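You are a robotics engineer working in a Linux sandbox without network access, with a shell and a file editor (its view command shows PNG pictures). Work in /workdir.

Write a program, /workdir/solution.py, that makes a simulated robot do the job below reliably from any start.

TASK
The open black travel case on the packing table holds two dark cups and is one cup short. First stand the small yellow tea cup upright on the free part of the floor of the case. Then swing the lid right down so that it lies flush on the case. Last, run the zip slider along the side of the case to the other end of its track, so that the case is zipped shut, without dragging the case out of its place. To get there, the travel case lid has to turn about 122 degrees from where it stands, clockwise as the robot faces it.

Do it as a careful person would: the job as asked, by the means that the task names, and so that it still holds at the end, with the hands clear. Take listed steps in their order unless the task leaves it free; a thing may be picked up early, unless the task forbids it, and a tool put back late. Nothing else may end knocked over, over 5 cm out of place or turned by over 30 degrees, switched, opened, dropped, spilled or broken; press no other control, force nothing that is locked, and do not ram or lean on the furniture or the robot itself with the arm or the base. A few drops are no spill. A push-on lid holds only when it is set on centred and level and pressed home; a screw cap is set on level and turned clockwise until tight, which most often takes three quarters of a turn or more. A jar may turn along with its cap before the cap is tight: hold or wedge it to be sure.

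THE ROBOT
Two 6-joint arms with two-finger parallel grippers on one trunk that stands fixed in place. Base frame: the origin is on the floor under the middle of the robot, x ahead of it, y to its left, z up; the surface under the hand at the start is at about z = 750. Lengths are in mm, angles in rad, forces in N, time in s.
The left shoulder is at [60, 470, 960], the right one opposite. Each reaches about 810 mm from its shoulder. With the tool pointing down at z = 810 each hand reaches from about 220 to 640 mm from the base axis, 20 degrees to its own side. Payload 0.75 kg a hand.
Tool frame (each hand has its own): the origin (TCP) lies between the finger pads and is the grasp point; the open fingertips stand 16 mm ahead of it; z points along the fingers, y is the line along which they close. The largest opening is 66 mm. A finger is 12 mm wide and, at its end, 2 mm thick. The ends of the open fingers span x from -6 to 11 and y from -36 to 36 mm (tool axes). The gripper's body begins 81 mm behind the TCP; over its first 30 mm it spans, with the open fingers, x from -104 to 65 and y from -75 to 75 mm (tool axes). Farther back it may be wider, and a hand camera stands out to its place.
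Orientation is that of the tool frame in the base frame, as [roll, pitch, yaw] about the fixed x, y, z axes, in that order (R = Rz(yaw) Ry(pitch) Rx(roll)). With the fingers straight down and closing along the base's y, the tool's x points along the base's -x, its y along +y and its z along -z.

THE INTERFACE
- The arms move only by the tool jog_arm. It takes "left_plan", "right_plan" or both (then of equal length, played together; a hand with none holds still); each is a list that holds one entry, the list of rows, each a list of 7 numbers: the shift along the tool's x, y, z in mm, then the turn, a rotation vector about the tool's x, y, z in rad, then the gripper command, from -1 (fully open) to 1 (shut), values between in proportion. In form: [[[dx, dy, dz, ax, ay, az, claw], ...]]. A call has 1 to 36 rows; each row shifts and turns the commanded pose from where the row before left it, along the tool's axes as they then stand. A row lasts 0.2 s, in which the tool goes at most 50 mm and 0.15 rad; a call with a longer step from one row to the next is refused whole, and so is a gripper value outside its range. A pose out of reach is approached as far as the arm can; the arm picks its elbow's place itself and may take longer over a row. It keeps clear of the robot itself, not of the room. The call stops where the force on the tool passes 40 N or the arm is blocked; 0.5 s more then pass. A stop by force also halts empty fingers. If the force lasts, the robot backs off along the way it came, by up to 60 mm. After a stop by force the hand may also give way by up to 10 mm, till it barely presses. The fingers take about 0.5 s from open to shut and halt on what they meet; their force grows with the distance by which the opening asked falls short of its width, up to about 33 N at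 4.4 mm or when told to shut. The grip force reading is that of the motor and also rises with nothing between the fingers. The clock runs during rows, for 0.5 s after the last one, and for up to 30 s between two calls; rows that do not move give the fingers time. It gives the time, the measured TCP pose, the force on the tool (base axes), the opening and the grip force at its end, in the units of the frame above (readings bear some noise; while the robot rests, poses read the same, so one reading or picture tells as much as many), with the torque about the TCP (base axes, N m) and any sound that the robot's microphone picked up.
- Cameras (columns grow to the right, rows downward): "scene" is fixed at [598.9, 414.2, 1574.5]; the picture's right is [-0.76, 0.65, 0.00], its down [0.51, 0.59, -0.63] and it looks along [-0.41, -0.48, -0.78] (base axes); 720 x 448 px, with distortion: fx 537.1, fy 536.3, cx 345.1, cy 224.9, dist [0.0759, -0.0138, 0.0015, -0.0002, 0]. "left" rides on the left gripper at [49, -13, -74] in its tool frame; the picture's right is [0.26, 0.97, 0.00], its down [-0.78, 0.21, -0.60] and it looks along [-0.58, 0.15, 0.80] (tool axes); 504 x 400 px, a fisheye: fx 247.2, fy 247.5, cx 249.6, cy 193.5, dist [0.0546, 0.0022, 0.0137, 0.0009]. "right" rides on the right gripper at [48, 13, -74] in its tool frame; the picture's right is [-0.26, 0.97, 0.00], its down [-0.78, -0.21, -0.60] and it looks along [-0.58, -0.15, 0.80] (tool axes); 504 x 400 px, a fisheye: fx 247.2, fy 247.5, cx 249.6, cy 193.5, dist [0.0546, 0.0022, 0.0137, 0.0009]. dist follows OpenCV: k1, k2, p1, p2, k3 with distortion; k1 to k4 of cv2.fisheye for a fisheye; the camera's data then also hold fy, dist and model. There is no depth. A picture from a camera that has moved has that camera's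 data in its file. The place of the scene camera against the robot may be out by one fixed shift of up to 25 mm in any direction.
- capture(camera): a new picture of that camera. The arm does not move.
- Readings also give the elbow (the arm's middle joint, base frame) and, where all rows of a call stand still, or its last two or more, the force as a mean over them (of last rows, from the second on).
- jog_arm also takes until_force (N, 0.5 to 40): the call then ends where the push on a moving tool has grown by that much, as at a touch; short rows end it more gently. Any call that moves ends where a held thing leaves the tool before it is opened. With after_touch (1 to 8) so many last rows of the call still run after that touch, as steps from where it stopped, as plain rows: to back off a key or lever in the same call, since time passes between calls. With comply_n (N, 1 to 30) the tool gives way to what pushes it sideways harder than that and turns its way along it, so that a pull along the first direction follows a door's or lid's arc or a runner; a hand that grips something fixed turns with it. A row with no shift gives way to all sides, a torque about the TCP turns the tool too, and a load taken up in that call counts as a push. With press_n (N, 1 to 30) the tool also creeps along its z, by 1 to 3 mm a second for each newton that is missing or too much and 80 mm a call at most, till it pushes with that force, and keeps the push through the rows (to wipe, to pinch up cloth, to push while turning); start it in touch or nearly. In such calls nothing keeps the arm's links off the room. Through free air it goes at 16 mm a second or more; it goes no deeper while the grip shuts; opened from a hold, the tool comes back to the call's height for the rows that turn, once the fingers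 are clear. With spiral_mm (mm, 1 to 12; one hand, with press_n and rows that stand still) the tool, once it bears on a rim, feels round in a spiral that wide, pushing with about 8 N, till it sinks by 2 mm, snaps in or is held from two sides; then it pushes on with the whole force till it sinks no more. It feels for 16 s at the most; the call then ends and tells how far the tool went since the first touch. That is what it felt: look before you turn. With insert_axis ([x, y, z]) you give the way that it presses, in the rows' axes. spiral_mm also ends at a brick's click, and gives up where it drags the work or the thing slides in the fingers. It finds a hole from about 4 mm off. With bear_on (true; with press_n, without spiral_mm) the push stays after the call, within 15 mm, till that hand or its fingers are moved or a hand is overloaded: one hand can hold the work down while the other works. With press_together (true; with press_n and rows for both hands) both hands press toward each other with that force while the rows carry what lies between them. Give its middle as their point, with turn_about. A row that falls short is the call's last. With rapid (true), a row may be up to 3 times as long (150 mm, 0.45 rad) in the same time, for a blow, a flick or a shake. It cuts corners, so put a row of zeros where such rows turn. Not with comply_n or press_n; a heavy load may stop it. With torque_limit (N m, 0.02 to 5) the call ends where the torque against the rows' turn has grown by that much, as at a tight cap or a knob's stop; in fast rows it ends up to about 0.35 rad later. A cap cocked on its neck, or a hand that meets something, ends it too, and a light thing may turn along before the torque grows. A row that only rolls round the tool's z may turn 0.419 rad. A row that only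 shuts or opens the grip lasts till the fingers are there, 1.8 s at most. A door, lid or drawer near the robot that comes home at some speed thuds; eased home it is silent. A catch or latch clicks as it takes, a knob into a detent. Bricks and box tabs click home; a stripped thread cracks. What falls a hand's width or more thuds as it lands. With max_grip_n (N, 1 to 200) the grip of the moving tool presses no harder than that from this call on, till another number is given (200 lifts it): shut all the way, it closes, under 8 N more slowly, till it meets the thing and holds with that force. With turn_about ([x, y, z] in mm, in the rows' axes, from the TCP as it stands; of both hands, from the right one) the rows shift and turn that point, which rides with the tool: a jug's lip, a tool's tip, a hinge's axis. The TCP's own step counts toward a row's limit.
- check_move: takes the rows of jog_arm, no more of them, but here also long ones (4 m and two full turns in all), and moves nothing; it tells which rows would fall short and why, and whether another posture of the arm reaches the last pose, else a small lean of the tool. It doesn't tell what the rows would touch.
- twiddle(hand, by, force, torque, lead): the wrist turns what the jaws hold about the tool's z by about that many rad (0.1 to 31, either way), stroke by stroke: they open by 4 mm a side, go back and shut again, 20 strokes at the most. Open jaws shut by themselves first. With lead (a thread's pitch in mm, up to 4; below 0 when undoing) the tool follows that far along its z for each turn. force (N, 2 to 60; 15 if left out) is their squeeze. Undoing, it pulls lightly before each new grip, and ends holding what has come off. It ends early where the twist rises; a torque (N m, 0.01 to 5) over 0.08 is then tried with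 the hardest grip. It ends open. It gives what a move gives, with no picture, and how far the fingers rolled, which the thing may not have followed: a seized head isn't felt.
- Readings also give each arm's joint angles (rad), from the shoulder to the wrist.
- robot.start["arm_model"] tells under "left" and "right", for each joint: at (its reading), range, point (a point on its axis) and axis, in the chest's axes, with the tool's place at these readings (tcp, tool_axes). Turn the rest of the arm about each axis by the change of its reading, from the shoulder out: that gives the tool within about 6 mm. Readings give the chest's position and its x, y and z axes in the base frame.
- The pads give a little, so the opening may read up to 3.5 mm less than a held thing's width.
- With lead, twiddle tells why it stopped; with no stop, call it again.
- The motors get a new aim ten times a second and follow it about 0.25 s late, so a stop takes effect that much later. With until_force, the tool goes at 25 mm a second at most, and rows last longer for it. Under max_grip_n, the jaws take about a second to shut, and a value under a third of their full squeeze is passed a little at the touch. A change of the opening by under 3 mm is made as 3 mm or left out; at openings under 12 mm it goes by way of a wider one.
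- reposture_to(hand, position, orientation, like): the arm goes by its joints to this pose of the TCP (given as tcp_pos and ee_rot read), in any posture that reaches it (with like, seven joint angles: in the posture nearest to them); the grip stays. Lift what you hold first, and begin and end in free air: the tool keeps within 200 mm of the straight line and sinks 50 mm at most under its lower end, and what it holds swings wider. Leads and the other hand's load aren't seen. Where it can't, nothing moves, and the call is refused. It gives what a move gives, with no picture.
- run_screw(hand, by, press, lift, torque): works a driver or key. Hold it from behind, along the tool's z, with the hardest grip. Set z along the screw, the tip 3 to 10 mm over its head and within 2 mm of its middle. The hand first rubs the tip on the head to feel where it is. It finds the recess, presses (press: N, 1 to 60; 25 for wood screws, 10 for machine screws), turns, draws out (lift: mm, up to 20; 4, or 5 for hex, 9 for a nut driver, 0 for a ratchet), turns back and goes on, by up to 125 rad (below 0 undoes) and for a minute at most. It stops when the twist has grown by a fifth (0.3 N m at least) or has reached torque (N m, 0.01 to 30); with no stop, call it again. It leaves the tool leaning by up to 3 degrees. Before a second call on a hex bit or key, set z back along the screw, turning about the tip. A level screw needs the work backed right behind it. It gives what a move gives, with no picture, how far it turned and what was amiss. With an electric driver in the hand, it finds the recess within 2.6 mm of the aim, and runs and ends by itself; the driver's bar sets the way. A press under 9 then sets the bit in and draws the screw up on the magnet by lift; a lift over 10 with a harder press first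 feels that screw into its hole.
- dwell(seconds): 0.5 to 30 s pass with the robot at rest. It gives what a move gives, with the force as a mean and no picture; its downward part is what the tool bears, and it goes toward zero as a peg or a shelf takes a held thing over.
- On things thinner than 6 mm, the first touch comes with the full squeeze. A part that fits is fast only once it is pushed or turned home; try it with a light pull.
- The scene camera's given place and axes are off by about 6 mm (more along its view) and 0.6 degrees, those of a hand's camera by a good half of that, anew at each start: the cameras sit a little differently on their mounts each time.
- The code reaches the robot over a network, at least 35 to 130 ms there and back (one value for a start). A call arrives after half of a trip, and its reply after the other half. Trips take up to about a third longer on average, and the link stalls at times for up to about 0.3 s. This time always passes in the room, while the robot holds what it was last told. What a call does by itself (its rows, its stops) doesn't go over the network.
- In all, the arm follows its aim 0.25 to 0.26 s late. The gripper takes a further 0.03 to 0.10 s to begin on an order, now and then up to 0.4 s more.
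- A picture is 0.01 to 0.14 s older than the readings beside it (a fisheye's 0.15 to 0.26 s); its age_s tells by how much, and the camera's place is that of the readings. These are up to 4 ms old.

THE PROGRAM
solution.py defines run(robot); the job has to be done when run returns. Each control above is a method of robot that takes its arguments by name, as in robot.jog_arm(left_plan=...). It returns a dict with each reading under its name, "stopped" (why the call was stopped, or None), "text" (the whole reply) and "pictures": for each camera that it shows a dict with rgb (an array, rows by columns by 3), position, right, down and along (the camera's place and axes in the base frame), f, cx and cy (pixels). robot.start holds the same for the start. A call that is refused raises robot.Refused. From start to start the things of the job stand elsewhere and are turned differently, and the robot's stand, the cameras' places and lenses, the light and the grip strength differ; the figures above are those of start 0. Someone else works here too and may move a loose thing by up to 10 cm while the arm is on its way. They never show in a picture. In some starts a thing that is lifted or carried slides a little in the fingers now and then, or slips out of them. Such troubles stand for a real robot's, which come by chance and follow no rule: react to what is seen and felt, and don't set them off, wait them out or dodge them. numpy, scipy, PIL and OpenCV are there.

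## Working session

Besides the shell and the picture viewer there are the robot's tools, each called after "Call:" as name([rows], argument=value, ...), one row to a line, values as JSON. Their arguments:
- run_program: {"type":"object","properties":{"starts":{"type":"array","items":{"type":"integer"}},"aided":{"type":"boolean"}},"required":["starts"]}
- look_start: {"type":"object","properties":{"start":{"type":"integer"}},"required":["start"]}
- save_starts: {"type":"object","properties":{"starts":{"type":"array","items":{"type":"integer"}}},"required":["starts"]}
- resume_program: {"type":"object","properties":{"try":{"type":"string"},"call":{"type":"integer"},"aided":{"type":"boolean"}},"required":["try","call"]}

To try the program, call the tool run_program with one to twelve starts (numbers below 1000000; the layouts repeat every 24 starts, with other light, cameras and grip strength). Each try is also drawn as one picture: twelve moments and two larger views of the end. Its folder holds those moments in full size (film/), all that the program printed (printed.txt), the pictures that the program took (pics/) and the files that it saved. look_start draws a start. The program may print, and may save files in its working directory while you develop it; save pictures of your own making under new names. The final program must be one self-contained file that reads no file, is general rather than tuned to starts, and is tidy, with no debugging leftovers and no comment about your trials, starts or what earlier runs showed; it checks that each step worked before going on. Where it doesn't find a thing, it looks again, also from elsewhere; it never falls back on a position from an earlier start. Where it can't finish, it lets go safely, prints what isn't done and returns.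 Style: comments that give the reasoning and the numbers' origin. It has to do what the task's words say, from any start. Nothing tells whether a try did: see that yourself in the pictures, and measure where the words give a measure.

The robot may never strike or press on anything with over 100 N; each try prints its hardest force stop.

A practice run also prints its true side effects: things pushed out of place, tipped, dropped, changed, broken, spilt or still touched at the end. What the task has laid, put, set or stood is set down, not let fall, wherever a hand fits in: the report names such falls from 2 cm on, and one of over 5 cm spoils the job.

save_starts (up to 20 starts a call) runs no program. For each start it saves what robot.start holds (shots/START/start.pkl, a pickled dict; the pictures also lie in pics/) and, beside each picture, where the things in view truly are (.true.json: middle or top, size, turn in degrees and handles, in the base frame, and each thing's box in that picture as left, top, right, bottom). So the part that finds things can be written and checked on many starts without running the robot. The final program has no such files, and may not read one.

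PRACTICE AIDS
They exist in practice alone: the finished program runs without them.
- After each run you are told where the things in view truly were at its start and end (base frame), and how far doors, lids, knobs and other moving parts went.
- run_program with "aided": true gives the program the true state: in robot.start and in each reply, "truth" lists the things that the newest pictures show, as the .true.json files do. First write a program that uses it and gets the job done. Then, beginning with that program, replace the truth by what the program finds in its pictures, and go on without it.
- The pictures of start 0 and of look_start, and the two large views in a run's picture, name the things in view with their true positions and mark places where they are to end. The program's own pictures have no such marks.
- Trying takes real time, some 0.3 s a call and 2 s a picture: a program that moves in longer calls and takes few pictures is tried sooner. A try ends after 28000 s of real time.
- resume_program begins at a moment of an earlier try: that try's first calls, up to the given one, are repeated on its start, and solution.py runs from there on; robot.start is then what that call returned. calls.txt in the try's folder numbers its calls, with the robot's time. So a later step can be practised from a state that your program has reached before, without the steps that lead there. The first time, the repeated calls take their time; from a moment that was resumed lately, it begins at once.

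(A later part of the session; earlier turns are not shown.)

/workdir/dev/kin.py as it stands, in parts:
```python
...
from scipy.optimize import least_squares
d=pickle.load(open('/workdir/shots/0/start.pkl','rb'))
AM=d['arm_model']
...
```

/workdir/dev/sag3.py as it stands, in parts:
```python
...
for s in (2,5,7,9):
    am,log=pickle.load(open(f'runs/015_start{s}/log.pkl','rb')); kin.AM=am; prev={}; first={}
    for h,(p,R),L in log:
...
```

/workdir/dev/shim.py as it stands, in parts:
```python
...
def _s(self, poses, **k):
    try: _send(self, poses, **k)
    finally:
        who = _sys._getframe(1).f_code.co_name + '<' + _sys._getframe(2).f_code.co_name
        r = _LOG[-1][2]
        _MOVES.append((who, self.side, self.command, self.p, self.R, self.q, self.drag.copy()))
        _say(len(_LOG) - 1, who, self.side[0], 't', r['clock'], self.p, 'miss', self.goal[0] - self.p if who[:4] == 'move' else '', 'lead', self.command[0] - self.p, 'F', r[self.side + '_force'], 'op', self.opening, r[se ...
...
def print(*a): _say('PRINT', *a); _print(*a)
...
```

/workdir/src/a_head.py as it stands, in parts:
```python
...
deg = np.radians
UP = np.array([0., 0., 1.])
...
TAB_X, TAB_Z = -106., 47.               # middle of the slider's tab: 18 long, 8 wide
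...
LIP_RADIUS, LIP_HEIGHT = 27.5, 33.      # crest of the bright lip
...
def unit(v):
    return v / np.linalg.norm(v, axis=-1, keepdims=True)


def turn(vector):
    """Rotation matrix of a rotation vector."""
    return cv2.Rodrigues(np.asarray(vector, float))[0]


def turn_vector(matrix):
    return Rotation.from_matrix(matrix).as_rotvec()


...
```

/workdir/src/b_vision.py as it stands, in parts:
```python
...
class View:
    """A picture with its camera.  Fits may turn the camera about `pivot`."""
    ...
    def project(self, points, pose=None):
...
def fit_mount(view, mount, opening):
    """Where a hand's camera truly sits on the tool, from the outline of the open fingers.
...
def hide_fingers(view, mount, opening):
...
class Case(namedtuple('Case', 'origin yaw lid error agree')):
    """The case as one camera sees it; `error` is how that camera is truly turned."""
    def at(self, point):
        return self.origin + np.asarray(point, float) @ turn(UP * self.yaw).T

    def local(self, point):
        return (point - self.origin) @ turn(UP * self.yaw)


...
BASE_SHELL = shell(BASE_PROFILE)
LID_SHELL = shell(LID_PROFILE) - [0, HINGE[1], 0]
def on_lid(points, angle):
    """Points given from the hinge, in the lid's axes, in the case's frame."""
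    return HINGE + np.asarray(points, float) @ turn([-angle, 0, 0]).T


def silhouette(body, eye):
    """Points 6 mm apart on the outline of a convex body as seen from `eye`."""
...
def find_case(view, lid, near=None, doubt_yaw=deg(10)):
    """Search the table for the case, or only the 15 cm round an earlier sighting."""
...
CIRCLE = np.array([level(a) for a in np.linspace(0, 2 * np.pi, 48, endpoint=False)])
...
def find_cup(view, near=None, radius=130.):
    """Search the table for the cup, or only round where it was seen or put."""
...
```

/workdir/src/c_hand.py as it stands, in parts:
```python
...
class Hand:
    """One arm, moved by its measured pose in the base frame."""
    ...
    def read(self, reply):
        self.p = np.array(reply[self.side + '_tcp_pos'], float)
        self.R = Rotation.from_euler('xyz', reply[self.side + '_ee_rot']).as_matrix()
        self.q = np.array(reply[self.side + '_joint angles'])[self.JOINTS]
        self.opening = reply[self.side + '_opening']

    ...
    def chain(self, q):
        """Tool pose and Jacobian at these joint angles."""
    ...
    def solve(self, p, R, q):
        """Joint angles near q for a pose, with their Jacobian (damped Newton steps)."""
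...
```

```bash
cd /workdir && cut -c1-190 runs/016_start1/log.txt | grep -v capture | head -110
```

```text
2 move<calibrate l t 2.2 [ 298.   400.3 1088.1] miss [ 2.  -0.3  1.9] lead [-1.9  1.8  6. ] F [11.1, -4.5, 8.1] op 66.0 0.0 
      TRUTH ('cup', [292.0, -127.0, 767.0], 0) ('lid', 125.0) ('der', 95.0) ('case', [400.0, 100.0, 773.0], 0.0, 0)
5 move<calibrate l t 4.7 [ 299.1  400.2 1086.8] miss [ 0.9 -0.2  3.2] lead [1.7 0.5 3.7] F [-10.9, 2.5, -8.1] op 66.0 0.1 
      TRUTH ('cup', [292.0, -127.0, 767.0], 0) ('lid', 125.0) ('der', 95.0) ('case', [400.0, 100.0, 773.0], 0.0, 0)
     fit_mount [ 43.8 -13.9 -68.1] change [-5.3 -0.1  6.5] [ 0.1  0.1 -0.1]
8 move<calibrate l t 7.2 [ 298.1  401.1 1088.8] miss [ 1.9 -1.1  1.2] lead [-2.   1.   5.3] F [9.8, -3.2, 7.6] op 66.0 0.0 
10 move<calibrate r t 10.1 [ 288.8 -331.1 1029.2] miss [1.2 1.1 0.8] lead [-1.1 -1.3  5.5] F [9.2, 7.0, 5.1] op 66.0 0.0 
      TRUTH ('cup', [292.0, -127.0, 767.0], 0) ('lid', 125.0) ('der', 95.0)
13 move<calibrate r t 12.5 [ 288.4 -332.  1026.3] miss [1.6 2.  3.7] lead [2.5 1.9 4.2] F [-10.8, -6.8, -7.2] op 66.0 0.1 
      TRUTH ('cup', [292.0, -127.0, 767.0], 0) ('lid', 125.0) ('der', 95.0)
     fit_mount [ 48.5  14.  -69.5] change [-1.2  1.6  4.2] [-0.  -0.1 -0. ]
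16 move<calibrate r t 15.0 [ 287.4 -330.6 1029.3] miss [2.6 0.6 0.7] lead [-0.4 -0.6  5.4] F [10.3, 5.0, 5.9] op 66.0 0.0 
      TRUTH ('cup', [292.0, -127.0, 767.0], 0) ('lid', 125.0) ('der', 95.0)
     find_case [424.3 102.8 751.1] yaw,lid [  0.6 123. ] err [-0.2 -0.6  0. ] n 201
18 move<inspect_case r t 18.1 [387.    7.7 931. ] miss [ 1.1  3.4 10.1] lead [-1.   4.9  9.4] F [-14.8, -23.3, -6.0] op 66.0 0.0 
      TRUTH ('cup', [292.0, -127.0, 767.0], 0) ('lid', 125.0) ('der', 95.0) ('case', [400.0, 100.0, 773.0], 0.0, 0)
     find_case [398.8  92.3 747.9] yaw,lid [  1.3 126.2] err [ 1.5 -0.1 -2.8] n 109
     find_cup None
      TRUTH ('cup', [292.0, -127.0, 767.0], 0) ('lid', 125.0) ('der', 95.0) ('case', [400.0, 100.0, 773.0], 0.0, 0)
     find_cup [ 306.9 -120.4  747.7] tilt 0.2
22 move<take_cup r t 21.2 [ 290.5 -146.4  876. ] miss [-0.4  2.2  5.8] lead [ 0.7  0.9 14.5] F [8.4, 12.4, -1.9] op 66.0 0.0 
23 move<settle r t 22.0 [ 288.9 -148.2  878.8] miss [1.2 4.  3. ] lead [ 0.9  6.9 17.4] F [2.2, 1.4, -8.2] op 66.0 0.2 
24 move<settle r t 22.8 [ 291.  -142.1  885.3] miss [-0.9 -2.1 -3.5] lead [ 1.6  7.5 16.5] F [-2.3, -4.7, -6.3] op 66.0 0.0 
25 move<settle r t 23.5 [ 289.3 -143.4  882.8] miss [ 0.8 -0.8 -1. ] lead [ 0.   2.4 12. ] F [8.4, 10.1, -0.9] op 66.0 0.0 
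      TRUTH ('cup', [292.0, -127.0, 767.0], 0) ('lid', 125.0) ('der', 95.0) ('case', [400.0, 100.0, 773.0], 0.0, 0)
     find_cup [ 293.  -136.8  747.6] tilt 2.4
28 move<take_cup r t 26.7 [ 278.8 -154.3  822.6] miss [ 2.   0.2 -0.2] lead [-1.1  1.1  0.4] F [2.4, 2.4, 6.4] op 66.0 0.0 
      TRUTH ('cup', [292.0, -127.0, 767.0], 0) ('lid', 125.0) ('der', 95.0) ('case', [400.0, 100.0, 773.0], 0.0, 0)
     find_cup [ 294.4 -133.9  746. ] tilt 1.4
31 move<take_cup r t 29.2 [ 278.3 -153.3  783.3] miss [ 2.7  0.5 -0.5] lead [0.6 0.3 0.3] F [2.2, 4.8, 4.9] op 66.0 0.1 
32 move<settle r t 29.9 [ 279.4 -154.9  781. ] miss [1.6 2.1 1.8] lead [2.4 1.7 2.2] F [-3.3, -2.7, 5.6] op 66.0 0.2 
33 move<settle r t 30.7 [ 280.1 -155.6  780.5] miss [0.9 2.8 2.3] lead [ 6.   8.5 15.8] F [-0.6, -1.2, -8.3] op 66.0 0.1 
34 move<settle r t 31.5 [ 280.7 -152.6  782.5] miss [ 0.3 -0.2  0.3] lead [ 5.4  8.6 16.3] F [-2.4, -2.9, -8.9] op 66.0 0.1 
      TRUTH ('cup', [292.0, -127.0, 767.0], 0) ('lid', 125.0) ('der', 95.0) ('case', [400.0, 100.0, 773.0], 0.0, 0)
     find_cup [ 295.8 -132.   745.8] tilt 1.4
37 move<take_cup r t 34.0 [ 289.4 -140.   785.5] miss [-2.4 -4.4 -2.9] lead [3.3 4.9 4.1] F [-7.5, -11.5, 3.6] op 66.0 0.1 
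38 move<settle r t 34.8 [ 287.  -145.2  782.5] miss [0.  0.8 0.1] lead [ 3.5  6.  14.2] F [7.5, 10.8, -6.7] op 66.0 0.2 
39 move<take_cup r t 36.1 [ 294.3 -133.1  781.7] miss [1.9 1.8 0.9] lead [4.6 6.1 5.2] F [-7.5, -10.0, 4.3] op 66.0 0.0 
40 grip<take_cup r t 37.3 [ 294.6 -132.6  781.9] miss  lead [4.3 5.6 5. ] F [-6.4, -5.7, 2.5] op 55.5 19.8 
42 move<set_cup_down r t 40.4 [ 294.9 -131.6  851.6] miss [-0.1 -0.7  0.2] lead [ 4.5  6.6 17.8] F [0.3, 0.0, -9.1] op 56.0 20.4 
43 move<set_cup_down r t 43.2 [399.4  54.8 844. ] miss [0.7 0.2 7.8] lead [ 1.4  4.9 11.7] F [-16.7, -27.2, -1.8] op 55.8 20.6 
44 move<settle r t 44.0 [398.9  55.9 846.6] miss [ 1.2 -0.9  5.2] lead [ 4.1  5.1 29.7] F [-9.0, -13.5, -6.5] op 55.8 20.9 
45 move<settle r t 44.7 [400.2  54.9 848.1] miss [-0.1  0.1  3.7] lead [ 5.3  4.4 28.2] F [5.7, 7.6, -1.8] op 55.8 20.3 
46 move<settle r t 45.5 [400.6  54.7 848.3] miss [-0.5  0.3  3.5] lead [ 4.7  4.7 28. ] F [6.9, 11.3, -1.9] op 55.8 20.0 
      TRUTH ('cup', [398.0, 60.0, 833.0], 2) ('lid', 125.0) ('der', 95.0) ('case', [400.0, 100.0, 773.0], 0.0, 0)
49 move<set_cup_down r t 48.4 [400.6  53.5 801.8] miss [-0.5  1.5  1. ] lead [1.5 3.2 5.5] F [5.3, 6.3, 3.8] op 55.8 20.5 
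50 move<set_cup_down r t 49.3 [401.2  56.3 805.5] miss [-1.1 -1.3 -6.7] lead [ 2.8  5.4 17.9] F [0.3, 0.1, 0.1] op 55.8 21.0 
51 move<set_cup_down r t 51.6 [401.8  56.9 801.6] miss [-1.7 -1.9 -6.8] lead [ 1.9  5.  17.8] F [11.8, 15.5, 1.0] op 54.2 22.5 
52 move<set_cup_down r t 53.4 [402.7  58.1 802. ] miss [ -2.6  -3.1 -11.2] lead [ 1.1  3.9 13.4] F [9.4, 12.7, 2.5] op 54.2 22.6 
53 move<set_cup_down r t 54.1 [403.6  59.7 813.2] miss [ -0.9  -1.6 -10.2] lead [ 3.   5.1 14.5] F [-16.7, -26.9, -0.4] op 54.2 22.8 
54 grip<set_cup_down r t 54.9 [403.9  59.9 813.5] miss  lead [ 2.7  4.9 14.2] F [-2.2, -4.5, 1.3] op 66.0 0.1 
56 move<set_cup_down r t 58.1 [397.9  50.7 863.3] miss [-0.4 -0.9 10.1] lead [ 1.7  2.9 34.1] F [17.5, 25.9, -3.3] op 66.0 0.0 
57 move<inspect_case r t 59.4 [366.8   2.5 933.5] miss [-2.9 -2.8  4.4] lead [-2.1 -0.5 26.8] F [15.3, 22.4, -0.1] op 66.0 0.1 
      TRUTH ('cup', [401.0, 70.0, 772.0], 0) ('lid', 125.0) ('der', 95.0) ('case', [400.0, 100.0, 773.0], 0.0, 0)
     find_case [396.7  93.  747. ] yaw,lid [  1.3 124.9] err [ 1.6  0.4 -2.7] n 118
     find_cup [396.5  60.8 753.5] tilt 2.0
60 move<rise r t 62.0 [ 368.8    6.4 1002.9] miss [-2.4 -4.3  0.6] lead [ 0.4 -0.3  9.9] F [-17.2, -26.1, -11.1] op 66.0 0.1 
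61 move<rise r t 62.7 [ 371.     6.4 1021.3] miss [-4.6 -4.3  8.7] lead [-2.6 -2.7 31.5] F [9.5, 15.9, 1.9] op 66.0 0.1 
62 move<retire r t 65.3 [ 290.7 -327.6 1039. ] miss [-0.7 -2.4 -9. ] lead [-1.2 -2.   5.5] F [9.3, 6.4, 4.1] op 66.0 0.0 
PRINT Done: standing the cup in the case
63 move<inspect_case l t 67.9 [293.6  95.5 975. ] miss [ 2.1 -3.6  7. ] lead [ 1.6 -4.6  6.9] F [-7.3, 14.6, -3.5] op 66.0 0.1 
      TRUTH ('cup', [401.0, 70.0, 772.0], 0) ('lid', 125.0) ('der', 95.0) ('case', [400.0, 100.0, 773.0], 0.0, 0)
     find_case [412.6  82.1 747.1] yaw,lid [  1.1 129.2] err [-4.6 -2.1 -1.9] n 95
66 move<rise l t 70.4 [ 293.7   94.5 1034.9] miss [ 0.5 -0.7 10.2] lead [-1.9  0.5 24.1] F [1.6, -0.7, -8.0] op 66.0 0.0 
67 move<rise l t 73.1 [ 293.6   94.9 1040.5] miss [ 0.6 -1.1  9.5] lead [-0.2  1.8 20. ] F [4.8, -10.1, 0.2] op 66.0 0.0 
68 move<close_lid l t 75.5 [ 405.6  373.  1044.6] miss [ 1.4 -1.7  5.4] lead [ 2.4 -0.1  5.5] F [-12.7, 4.1, -7.0] op 0.0 20.5 
69 move<close_lid l t 77.3 [404.6 372.9 907.8] miss [ 2.4 -1.6  1.9] lead [ 0.1 -0.7 -2. ] F [2.2, -0.2, 7.1] op 0.0 21.4 
70 move<close_lid l t 82.7 [408.6 133.8 992.6] miss [ 3.  -1.3  6.3] lead [ 2.2 -2.6  5.9] F [-15.8, 14.9, -6.8] op 0.0 20.7 
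72 move<close_lid l t 86.2 [ 407.4  134.2 1024.1] miss [ 1.8 -1.3  8.7] lead [-0.9 -1.1 23.9] F [-1.0, 2.2, -7.4] op 65.8 0.0 
73 move<inspect_case l t 89.9 [309.3  83.2 973.4] miss [ 2.3 -2.2  8.7] lead [ 0.8 -1.4 10. ] F [5.5, -9.8, 4.2] op 65.8 0.1 
      TRUTH ('cup', [401.0, 68.0, 772.0], 0) ('lid', 3.9) ('der', 95.0) ('case', [400.0, 98.0, 773.0], 0.0, 0)
     find_case [390.3 121.8 759.8] yaw,lid [-0.  -0.3] err [5.5 1.4 2.6] n 111
76 move<inspect_case l t 92.1 [287.7 122.2 987.4] miss [ 1.6 -1.5  7.4] lead [ 0.7  0.8 16.3] F [7.6, -15.9, 3.2] op 65.8 0.2 
      TRUTH ('cup', [401.0, 68.0, 772.0], 0) ('lid', 3.9) ('der', 95.0) ('case', [400.0, 98.0, 773.0], 0.0, 0)
     find_case [393.3 109.4 748.9] yaw,lid [0.2 3.2] err [1.3 0.8 1.7] n 103
79 move<close_lid l t 95.8 [390.8  86.3 890.7] miss [ 2.6 -3.1  6.9] lead [ 5.  -4.1  6.7] F [-10.6, 12.8, 0.2] op 0.0 21.9 
80 move<close_lid l t 97.8 [394.7  81.8 868.3] miss [ -1.3   1.4 -15.7] lead [ -2.1   4.1 -20.4] F [0.4, -1.6, 25.8] op 0.0 22.1 
82 move<close_lid l t 101.1 [394.2  85.7 925.6] miss [ 0.7 -4.1 12.7] lead [ 2.4 -4.1 28.6] F [1.0, -1.0, -8.4] op 66.0 0.0 
PRINT Done: closing the lid
83 move<inspect_case l t 103.5 [290.3 108.7 976.8] miss [ 2.  -0.5  7.1] lead [-0.5  2.5 16.2] F [9.7, -15.0, -0.2] op 66.0 0.1 
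      TRUTH ('cup', [387.0, 47.0, 772.0], 0) ('lid', 3.8) ('der', 95.0) ('case', [382.0, 73.0, 773.0], 1.0, 0)
     find_case [378.1  81.8 751.3] yaw,lid [0.5 3.1] err [ 0.8 -0.1  0.9] n 100
     find_tab None
PRINT Setback in running the zip: the zip slider does not show
86 grip<let_go l t 105.5 [290.  109.  977.3] miss  lead [-0.2  2.2 15.7] F [8.6, -13.5, -0.4] op 66.0 0.1 
88 move<let_go l t 108.3 [ 287.4  110.2 1020.6] miss [ 2.3 -0.9  6.8] lead [ 0.1 -0.3 20.2] F [0.8, -0.3, -8.2] op 66.0 0.0 
89 move<retire l t 110.7 [ 297.4  397.5 1089.3] miss [2.6 2.5 0.7] lead [-0.9  3.7  9.2] F [2.5, -1.3, -7.4] op 66.0 0.1 
90 move<inspect_case l t 113.2 [275.6  84.  981.2] miss [ 1.5 -3.3  5.1] lead [ 1.  -4.2  5. ] F [-6.7, 15.4, -4.8] op 66.0 0.0 
      TRUTH ('cup', [387.0, 47.0, 772.0], 0) ('lid', 3.8) ('der', 95.0) ('case', [382.0, 73.0, 773.0], 1.0, 0)
     find_case [376.2  84.4 751.6] yaw,lid [0.3 2.7] err [1.5 0.5 1.2] n 112
     find_tab None
PRINT Setback in running the zip: the zip slider does not show
93 grip<let_go l t 115.2 [275.8  82.5 981.3] miss  lead [ 0.8 -2.7  4.9] F [-5.2, 13.5, -3.9] op 66.0 0.1 
95 move<let_go l t 118.0 [ 274.7   82.2 1022.6] miss [1.1 0.  8.8] lead [-1.   0.9 22.8] F [1.4, -0.7, -9.1] op 66.0 0.0 
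96 move<retire l t 120.5 [ 296.2  399.2 1089.9] miss [3.8 0.8 0.1] lead [0.1 2.1 8.2] F [2.7, -1.3, -8.4] op 66.0 0.1 
97 move<inspect_case l t 123.1 [272.7  87.3 982. ] miss [ 2.5 -4.   4.6] lead [ 2.1 -4.9  4.5] F [-5.5, 14.7, -5.4] op 66.0 0.1 
      TRUTH ('cup', [387.0, 47.0, 772.0], 0) ('lid', 3.8) ('der', 95.0) ('case', [382.0, 73.0, 773.0], 1.0, 0)
     find_case [375.7  83.2 750.2] yaw,lid [0.3 3. ] err [1.1 0.7 1.2] n 109
     find_tab None
PRINT Setback in running the zip: the zip slider does not show
100 grip<let_go l t 125.0 [273.1  85.8 981.7] miss  lead [ 1.7 -3.4  4.8] F [-4.9, 14.9, -4.5] op 66.0 0.0 
102 move<let_go l t 127.9 [ 271.5   87.2 1024.4] miss [ 1.6 -1.6  7.5] lead [-0.7 -0.8 21.3] F [1.4, -0.6, -8.7] op 66.0 0.1 
103 move<retire l t 130.6 [ 298.1  400.  1089.9] miss [1.9 0.  0.1] lead [-1.5  1.2  8.7] F [2.0, -1.9, -8.3] op 66.0 0.0 
104 move<inspect_case l t 133.1 [272.9  85.1 980. ] miss [ 1.8 -3.   5.2] lead [ 1.4 -3.9  5.1] F [-5.8, 14.4, -4.6] op 66.0 0.0 
      TRUTH ('cup', [387.0, 47.0, 772.0], 0) ('lid', 3.8) ('der', 95.0) ('case', [382.0, 73.0, 773.0], 1.0, 0)
     find_case [374.5  83.5 749.7] yaw,lid [0.4 3. ] err [1.1 1.  1.2] n 110
     find_tab None
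PRINT Setback in running the zip: the zip slider does not show
107 grip<let_go l t 135.0 [272.9  83.5 980.4] miss  lead [ 1.4 -2.3  4.7] F [-5.3, 14.5, -4.6] op 66.0 0.1 
109 move<let_go l t 137.8 [ 271.6   84.9 1021.4] miss [ 1.3 -1.6  9.1] lead [-0.8 -0.7 22.9] F [0.7, -2.0, -8.6] op 66.0 0.1 
```

View /workdir/runs/016_start1/film.png

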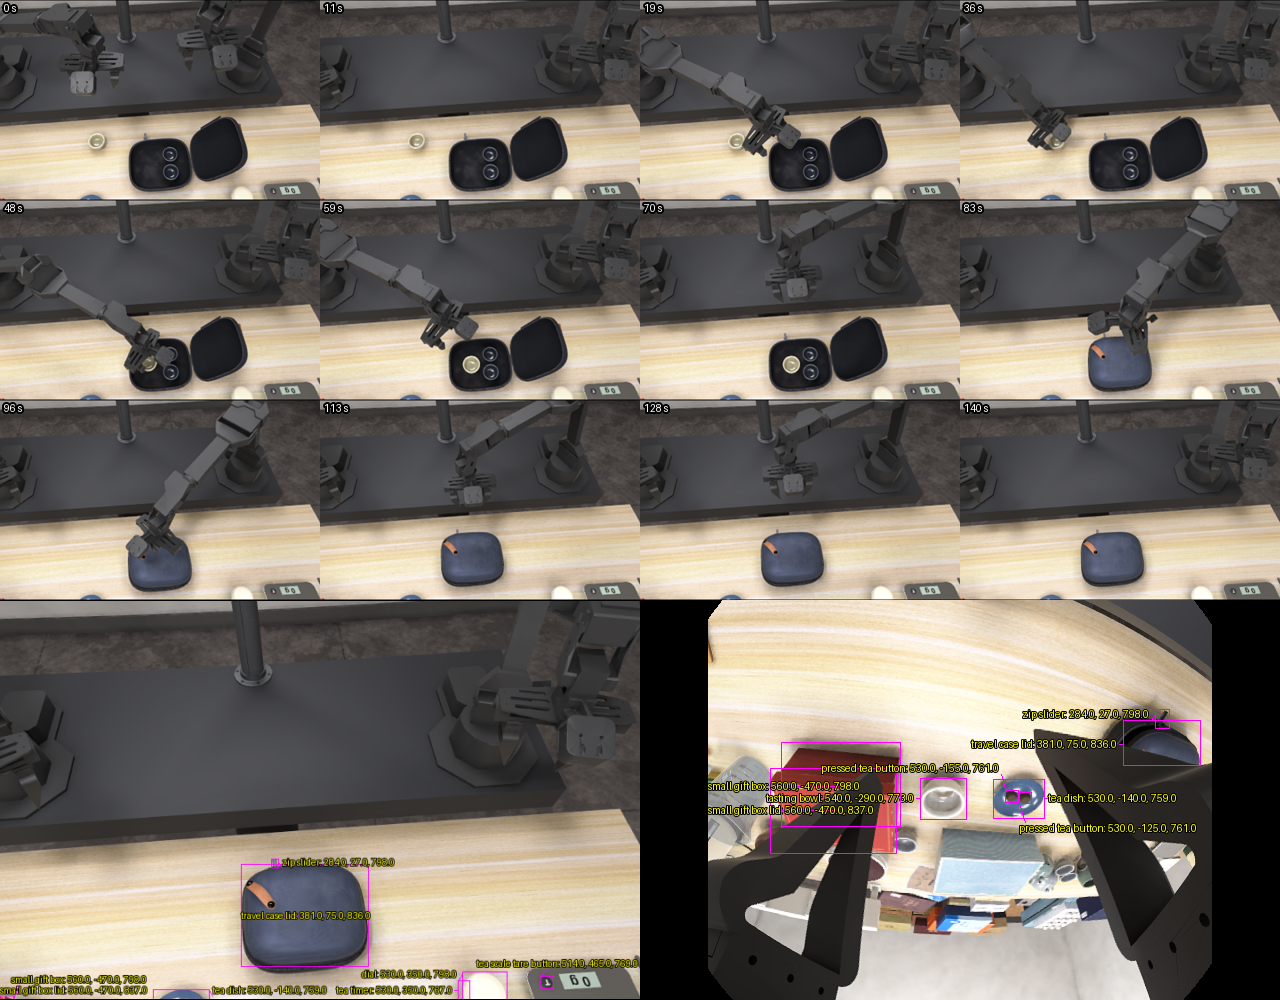

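```bash
cd /workdir && cat > dev/replay.py <<'EOF'
"""helpers: rebuild the views of a recorded run"""
import pickle,sys,glob
exec(''.join(open('/workdir/src/'+f).read() for f in ('a_head.py','b_vision.py','c_hand.py','d_job.py')))
np.set_printoptions(precision=1,suppress=True,linewidth=200)
class Rec:
    def __init__(s,run):
        s.L=pickle.load(open(f'/workdir/runs/{run}/calls.pkl','rb')); s.mount={}; st=s.L[0][2]
        for h in ('left','right'):
            p,R=s.tool(0,h); v=View(st['pictures'][h]); m=(R.T@(v.place-p),R.T@v.axes); g=0
            for n,i in enumerate(s.caps(h)[:6]):
                v=View(s.L[i][2]['pictures'][h]); v.gray=g=np.maximum(g,v.gray)
                r=fit_mount(v,m,66.) if n else None
                if r: m=r; break
            s.mount[h]=m
    def caps(s,h): return [i for i,(n,k,r) in enumerate(s.L) if n=='capture' and k['camera']==h]
    def reading(s,i):
        while 'left_tcp_pos' not in s.L[i][2]: i-=1
        return s.L[i][2]
    def tool(s,i,h):
        r=s.reading(i); return np.array(r[h+'_tcp_pos']),Rotation.from_euler('xyz',r[h+'_ee_rot']).as_matrix()
    def view(s,i):
        h=s.L[i][1]['camera']; v=View(s.L[i][2]['pictures'][h])
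        if h!='scene':
            p,R=s.tool(i,h); m=s.mount[h]; v.pivot,v.place,v.axes=p,p+R@m[0],R@m[1]; v.doubt_z,v.doubt_turn=10.,deg(3); hide_fingers(v,m,s.reading(i)[h+'_opening'])
        return v
def draw(v,case=None,cup=None,gamma=.8):
    im=(255*(v.rgb[:,:,::-1]/255)**gamma).astype(np.uint8).copy()
    cv2.drawContours(im,cv2.findContours(v.hidden,cv2.RETR_LIST,cv2.CHAIN_APPROX_NONE)[0],-1,(255,128,0),1)
    def dots(uv,c):
        for u in uv: cv2.circle(im,tuple(np.clip(u,-9,2000).round().astype(int)),0,c,-1)
    if case:
        pose=v.pose(case.error); eye=case.local(pose[0])
        dots(v.project(case.at(silhouette(BASE_SHELL,eye)),pose),(0,0,255))
        dots(v.project(case.at(silhouette(on_lid(LID_SHELL,case.lid),eye)),pose),(0,255,0))
        dots(v.project(case.at([[x,y,TAB_Z] for x in(-115,-97) for y in (-49,-41,46,54)]),pose),(255,0,255))
    if cup: dots(v.project(cup.foot+UP*LIP_HEIGHT+LIP_RADIUS*CIRCLE),(0,0,255))
    return im
def sheet(ims,cols,f='pics/m.png'):
    h=max(i.shape[0] for i in ims); w=max(i.shape[1] for i in ims)
    ims=[cv2.copyMakeBorder(i,0,h-i.shape[0],0,w-i.shape[1],0) for i in ims]
    while len(ims)%cols: ims.append(ims[0]*0)
    cv2.imwrite(f,np.vstack([np.hstack(ims[i:i+cols]) for i in range(0,len(ims),cols)]))
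EOF
cat > /tmp/a.py <<'EOF'
exec(open('dev/replay.py').read())
r=Rec('016_start1'); ims=[]
for i,lid,o in [(20,125,[400,100]),(65,125,[400,100]),(75,3.7,[412,82]),(85,3.7,[390,100])]:
    v=r.view(i); near=Case(np.r_[o,750.],0.01,deg(lid),None,0); c=find_case(v,deg(lid),near,deg(1.5)); print(c and (c.origin,np.degrees(c.error))); ims.append(draw(v,c))
for i in (36,48): v=r.view(i); ims.append(draw(v,None,find_cup(v,np.array([295,-132,746.]) if i==36 else np.array([400,55,812.]))))
sheet(ims,3)
EOF
python3 /tmp/a.py
```

```text
(array([398.8,  92.3, 747.9]), array([ 1.5, -0.1, -2.9]))
(array([412.4,  82.3, 747.1]), array([-4.5, -2.1, -1.9]))
(array([390.3, 121.8, 759.8]), array([5.5, 1.4, 2.6]))
(array([377.2,  81.9, 751. ]), array([0.8, 0.1, 0.8]))
```

View /workdir/pics/m.png

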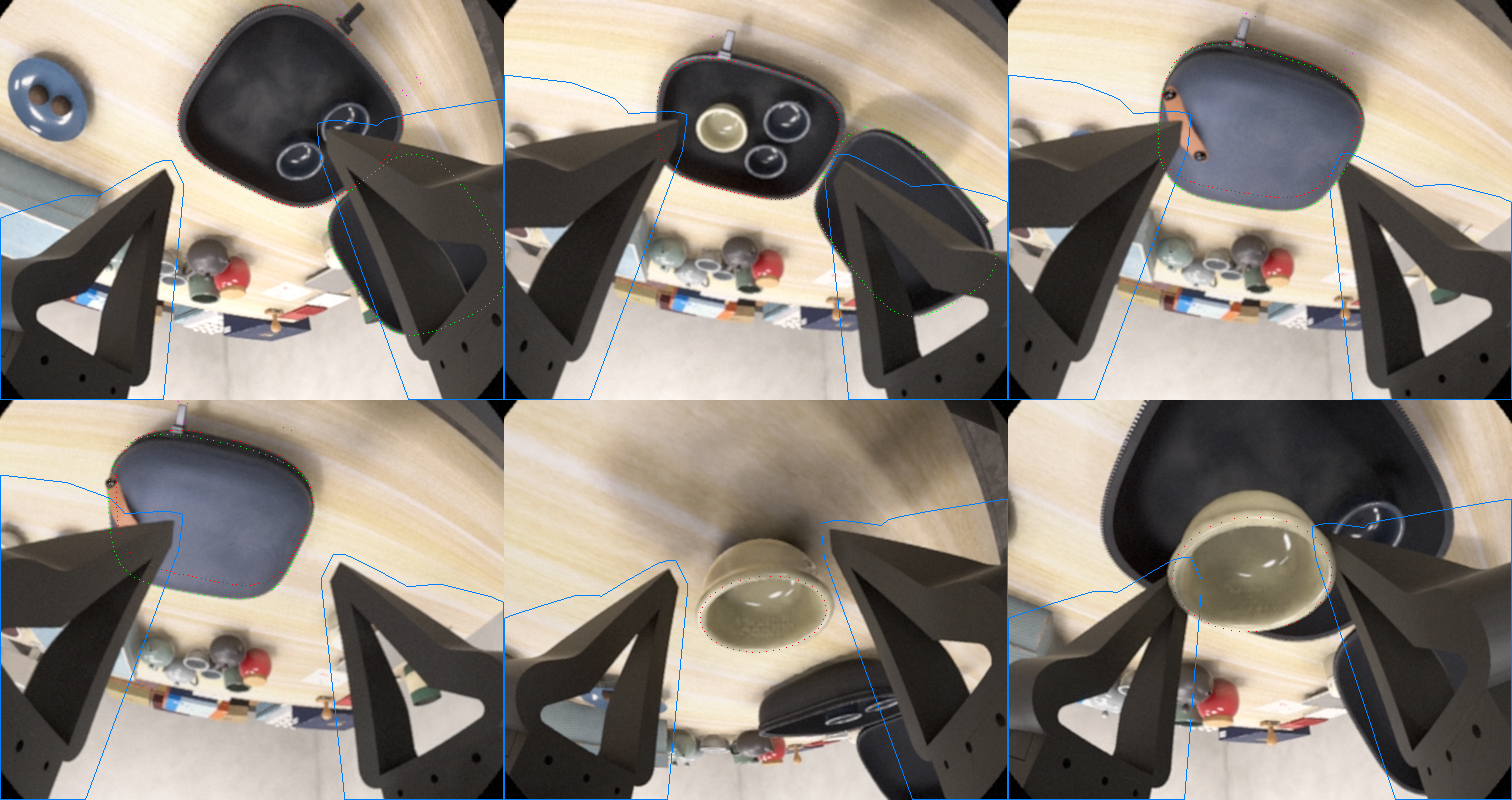

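```bash
cd /workdir && cat > dev/sag4.py <<'EOF'
exec(open('dev/replay.py').read())
class Rb: pass
def mk(st,h):
    r=Rb(); r.start=st; return Hand(r,h,None)
st=pickle.load(open('shots/0/start.pkl','rb')); D=[]
def add(H,g,p0,R0,q0,cmd,p,R,q,r):
    qa,_=H.solve(p+unit(p0-p)*min(8,np.linalg.norm(p0-p)),turn(turn_vector(R0@R.T)*min(1,8/np.linalg.norm(p0-p)))@R,q); qb,J=H.solve(p,R,q)
    s=np.tanh((qb-qa)/.002); D.append(dict(g=g,J=J,s=s,e=np.r_[cmd[0]-p,turn_vector(cmd[1]@R.T)],r=r,l=np.abs(J[2]+100*np.cross(J[3:].T,-R[:,2])[:,2])/400))
def tight(self,p,R,q,_s=Hand.solve):
    q,J=_s(self,p,R,q)
    for _ in range(2):
        at,ax,J=self.chain(q); q=q+np.linalg.lstsq(J*np.array([1,1,1,200,200,200])[:,None],np.r_[p-at,200*turn_vector(R@ax.T)],rcond=1e-3)[0]
    return q,J
Hand.solve=tight
H={h:mk(st,h) for h in ('left','right')}
if 'old' in sys.argv:
  for s in (2,5,7,9):
    am,log=pickle.load(open(f'runs/015_start{s}/log.pkl','rb')); prev={}; first={}
    for h,c,L in log:
        H[h].read(L); cur=(H[h].p,H[h].R,H[h].q)
        if h in prev:
            if np.linalg.norm(cur[0]-prev[h][0])>12: add(H[h],(s,h),*prev[h],c,*cur,cur[0]-first[h])
        else: first[h]=cur[0]
        prev[h]=cur
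for f in glob.glob('runs/*/moves.pkl'):
    prev={}
    for who,h,c,p,R,q,drag in pickle.load(open(f,'rb')):
        if h in prev and who[:4]=='move' and np.linalg.norm(p-prev[h][0])>12 and not(who=='move<close_lid' and p[2]<885) and not (who=='move<set_cup_down' and p[2]<815): add(H[h],None,*prev[h],c,p,R,q,None)
        prev[h]=(p,R,q)
G=sorted({d['g'] for d in D if d['g']}); W=np.array([1,1,1,200,200,200.])
def sk(r): return np.array([[0,-r[2],r[1]],[r[2],0,-r[0]],[-r[1],r[0],0]])
A=[];b=[]
for d in D:
    T=np.zeros((6,6*len(G)))
    if d['g']: k=G.index(d['g']); T[:,6*k:6*k+6]=np.block([[np.eye(3),-sk(d['r'])/1000],[np.zeros((3,3)),np.eye(3)/1000]])
    J=d['J']/1000; l=d['l']
    A.append(W[:,None]*np.c_[J*d['s'],(J*d['s']*l)[:,[1,2]],J[:,[1,2,4]],(J*l)[:,[1,2]],T]); b.append(W*d['e'])
A=np.vstack(A); b=np.concatenate(b); w=np.ones(len(b))
for _ in range(5):
    c=np.linalg.solve(A.T@(w[:,None]*A)+.02*np.eye(A.shape[1]),A.T@(w*b)); r=b-A@c; w=1/(1+(r/3)**2)
print(len(D),'f',c[:6],'f load',c[6:8],'sag',c[8:11],'sag load',c[11:13],'rms',r.reshape(-1,6).std(0),'synced',r.reshape(-1,6)[[d['g'] is None for d in D]].std(0))
print('levers',np.percentile([d['l'][[1,2]] for d in D],[5,50,95],axis=0).round(2).tolist())
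EOF
python3 dev/sag4.py old; python3 dev/sag4.py
```

```text
243 f [3.4 2.3 0.2 3.6 3.5 4.1] f load [14.   9.9] sag [-3.2 -7.6  0.2] sag load [-18.8   4.5] rms [1.1 1.1 3.3 1.3 1.1 0.6] synced [1.5 1.4 4.5 1.7 1.1 0.6]
levers [[0.66, 0.66], [1.11, 0.76], [1.42, 0.84]]
35 f [ 2.6  6.9 11.1  2.   4.3  2.5] f load [10.3 -3.7] sag [ 3.3 -3.9 -1.6] sag load [-24.2  -2. ] rms [1.3 1.3 4.4 1.6 1.1 0.6] synced [1.3 1.3 4.4 1.6 1.1 0.6]
levers [[0.6, 0.53], [1.08, 0.75], [1.44, 0.79]]
```

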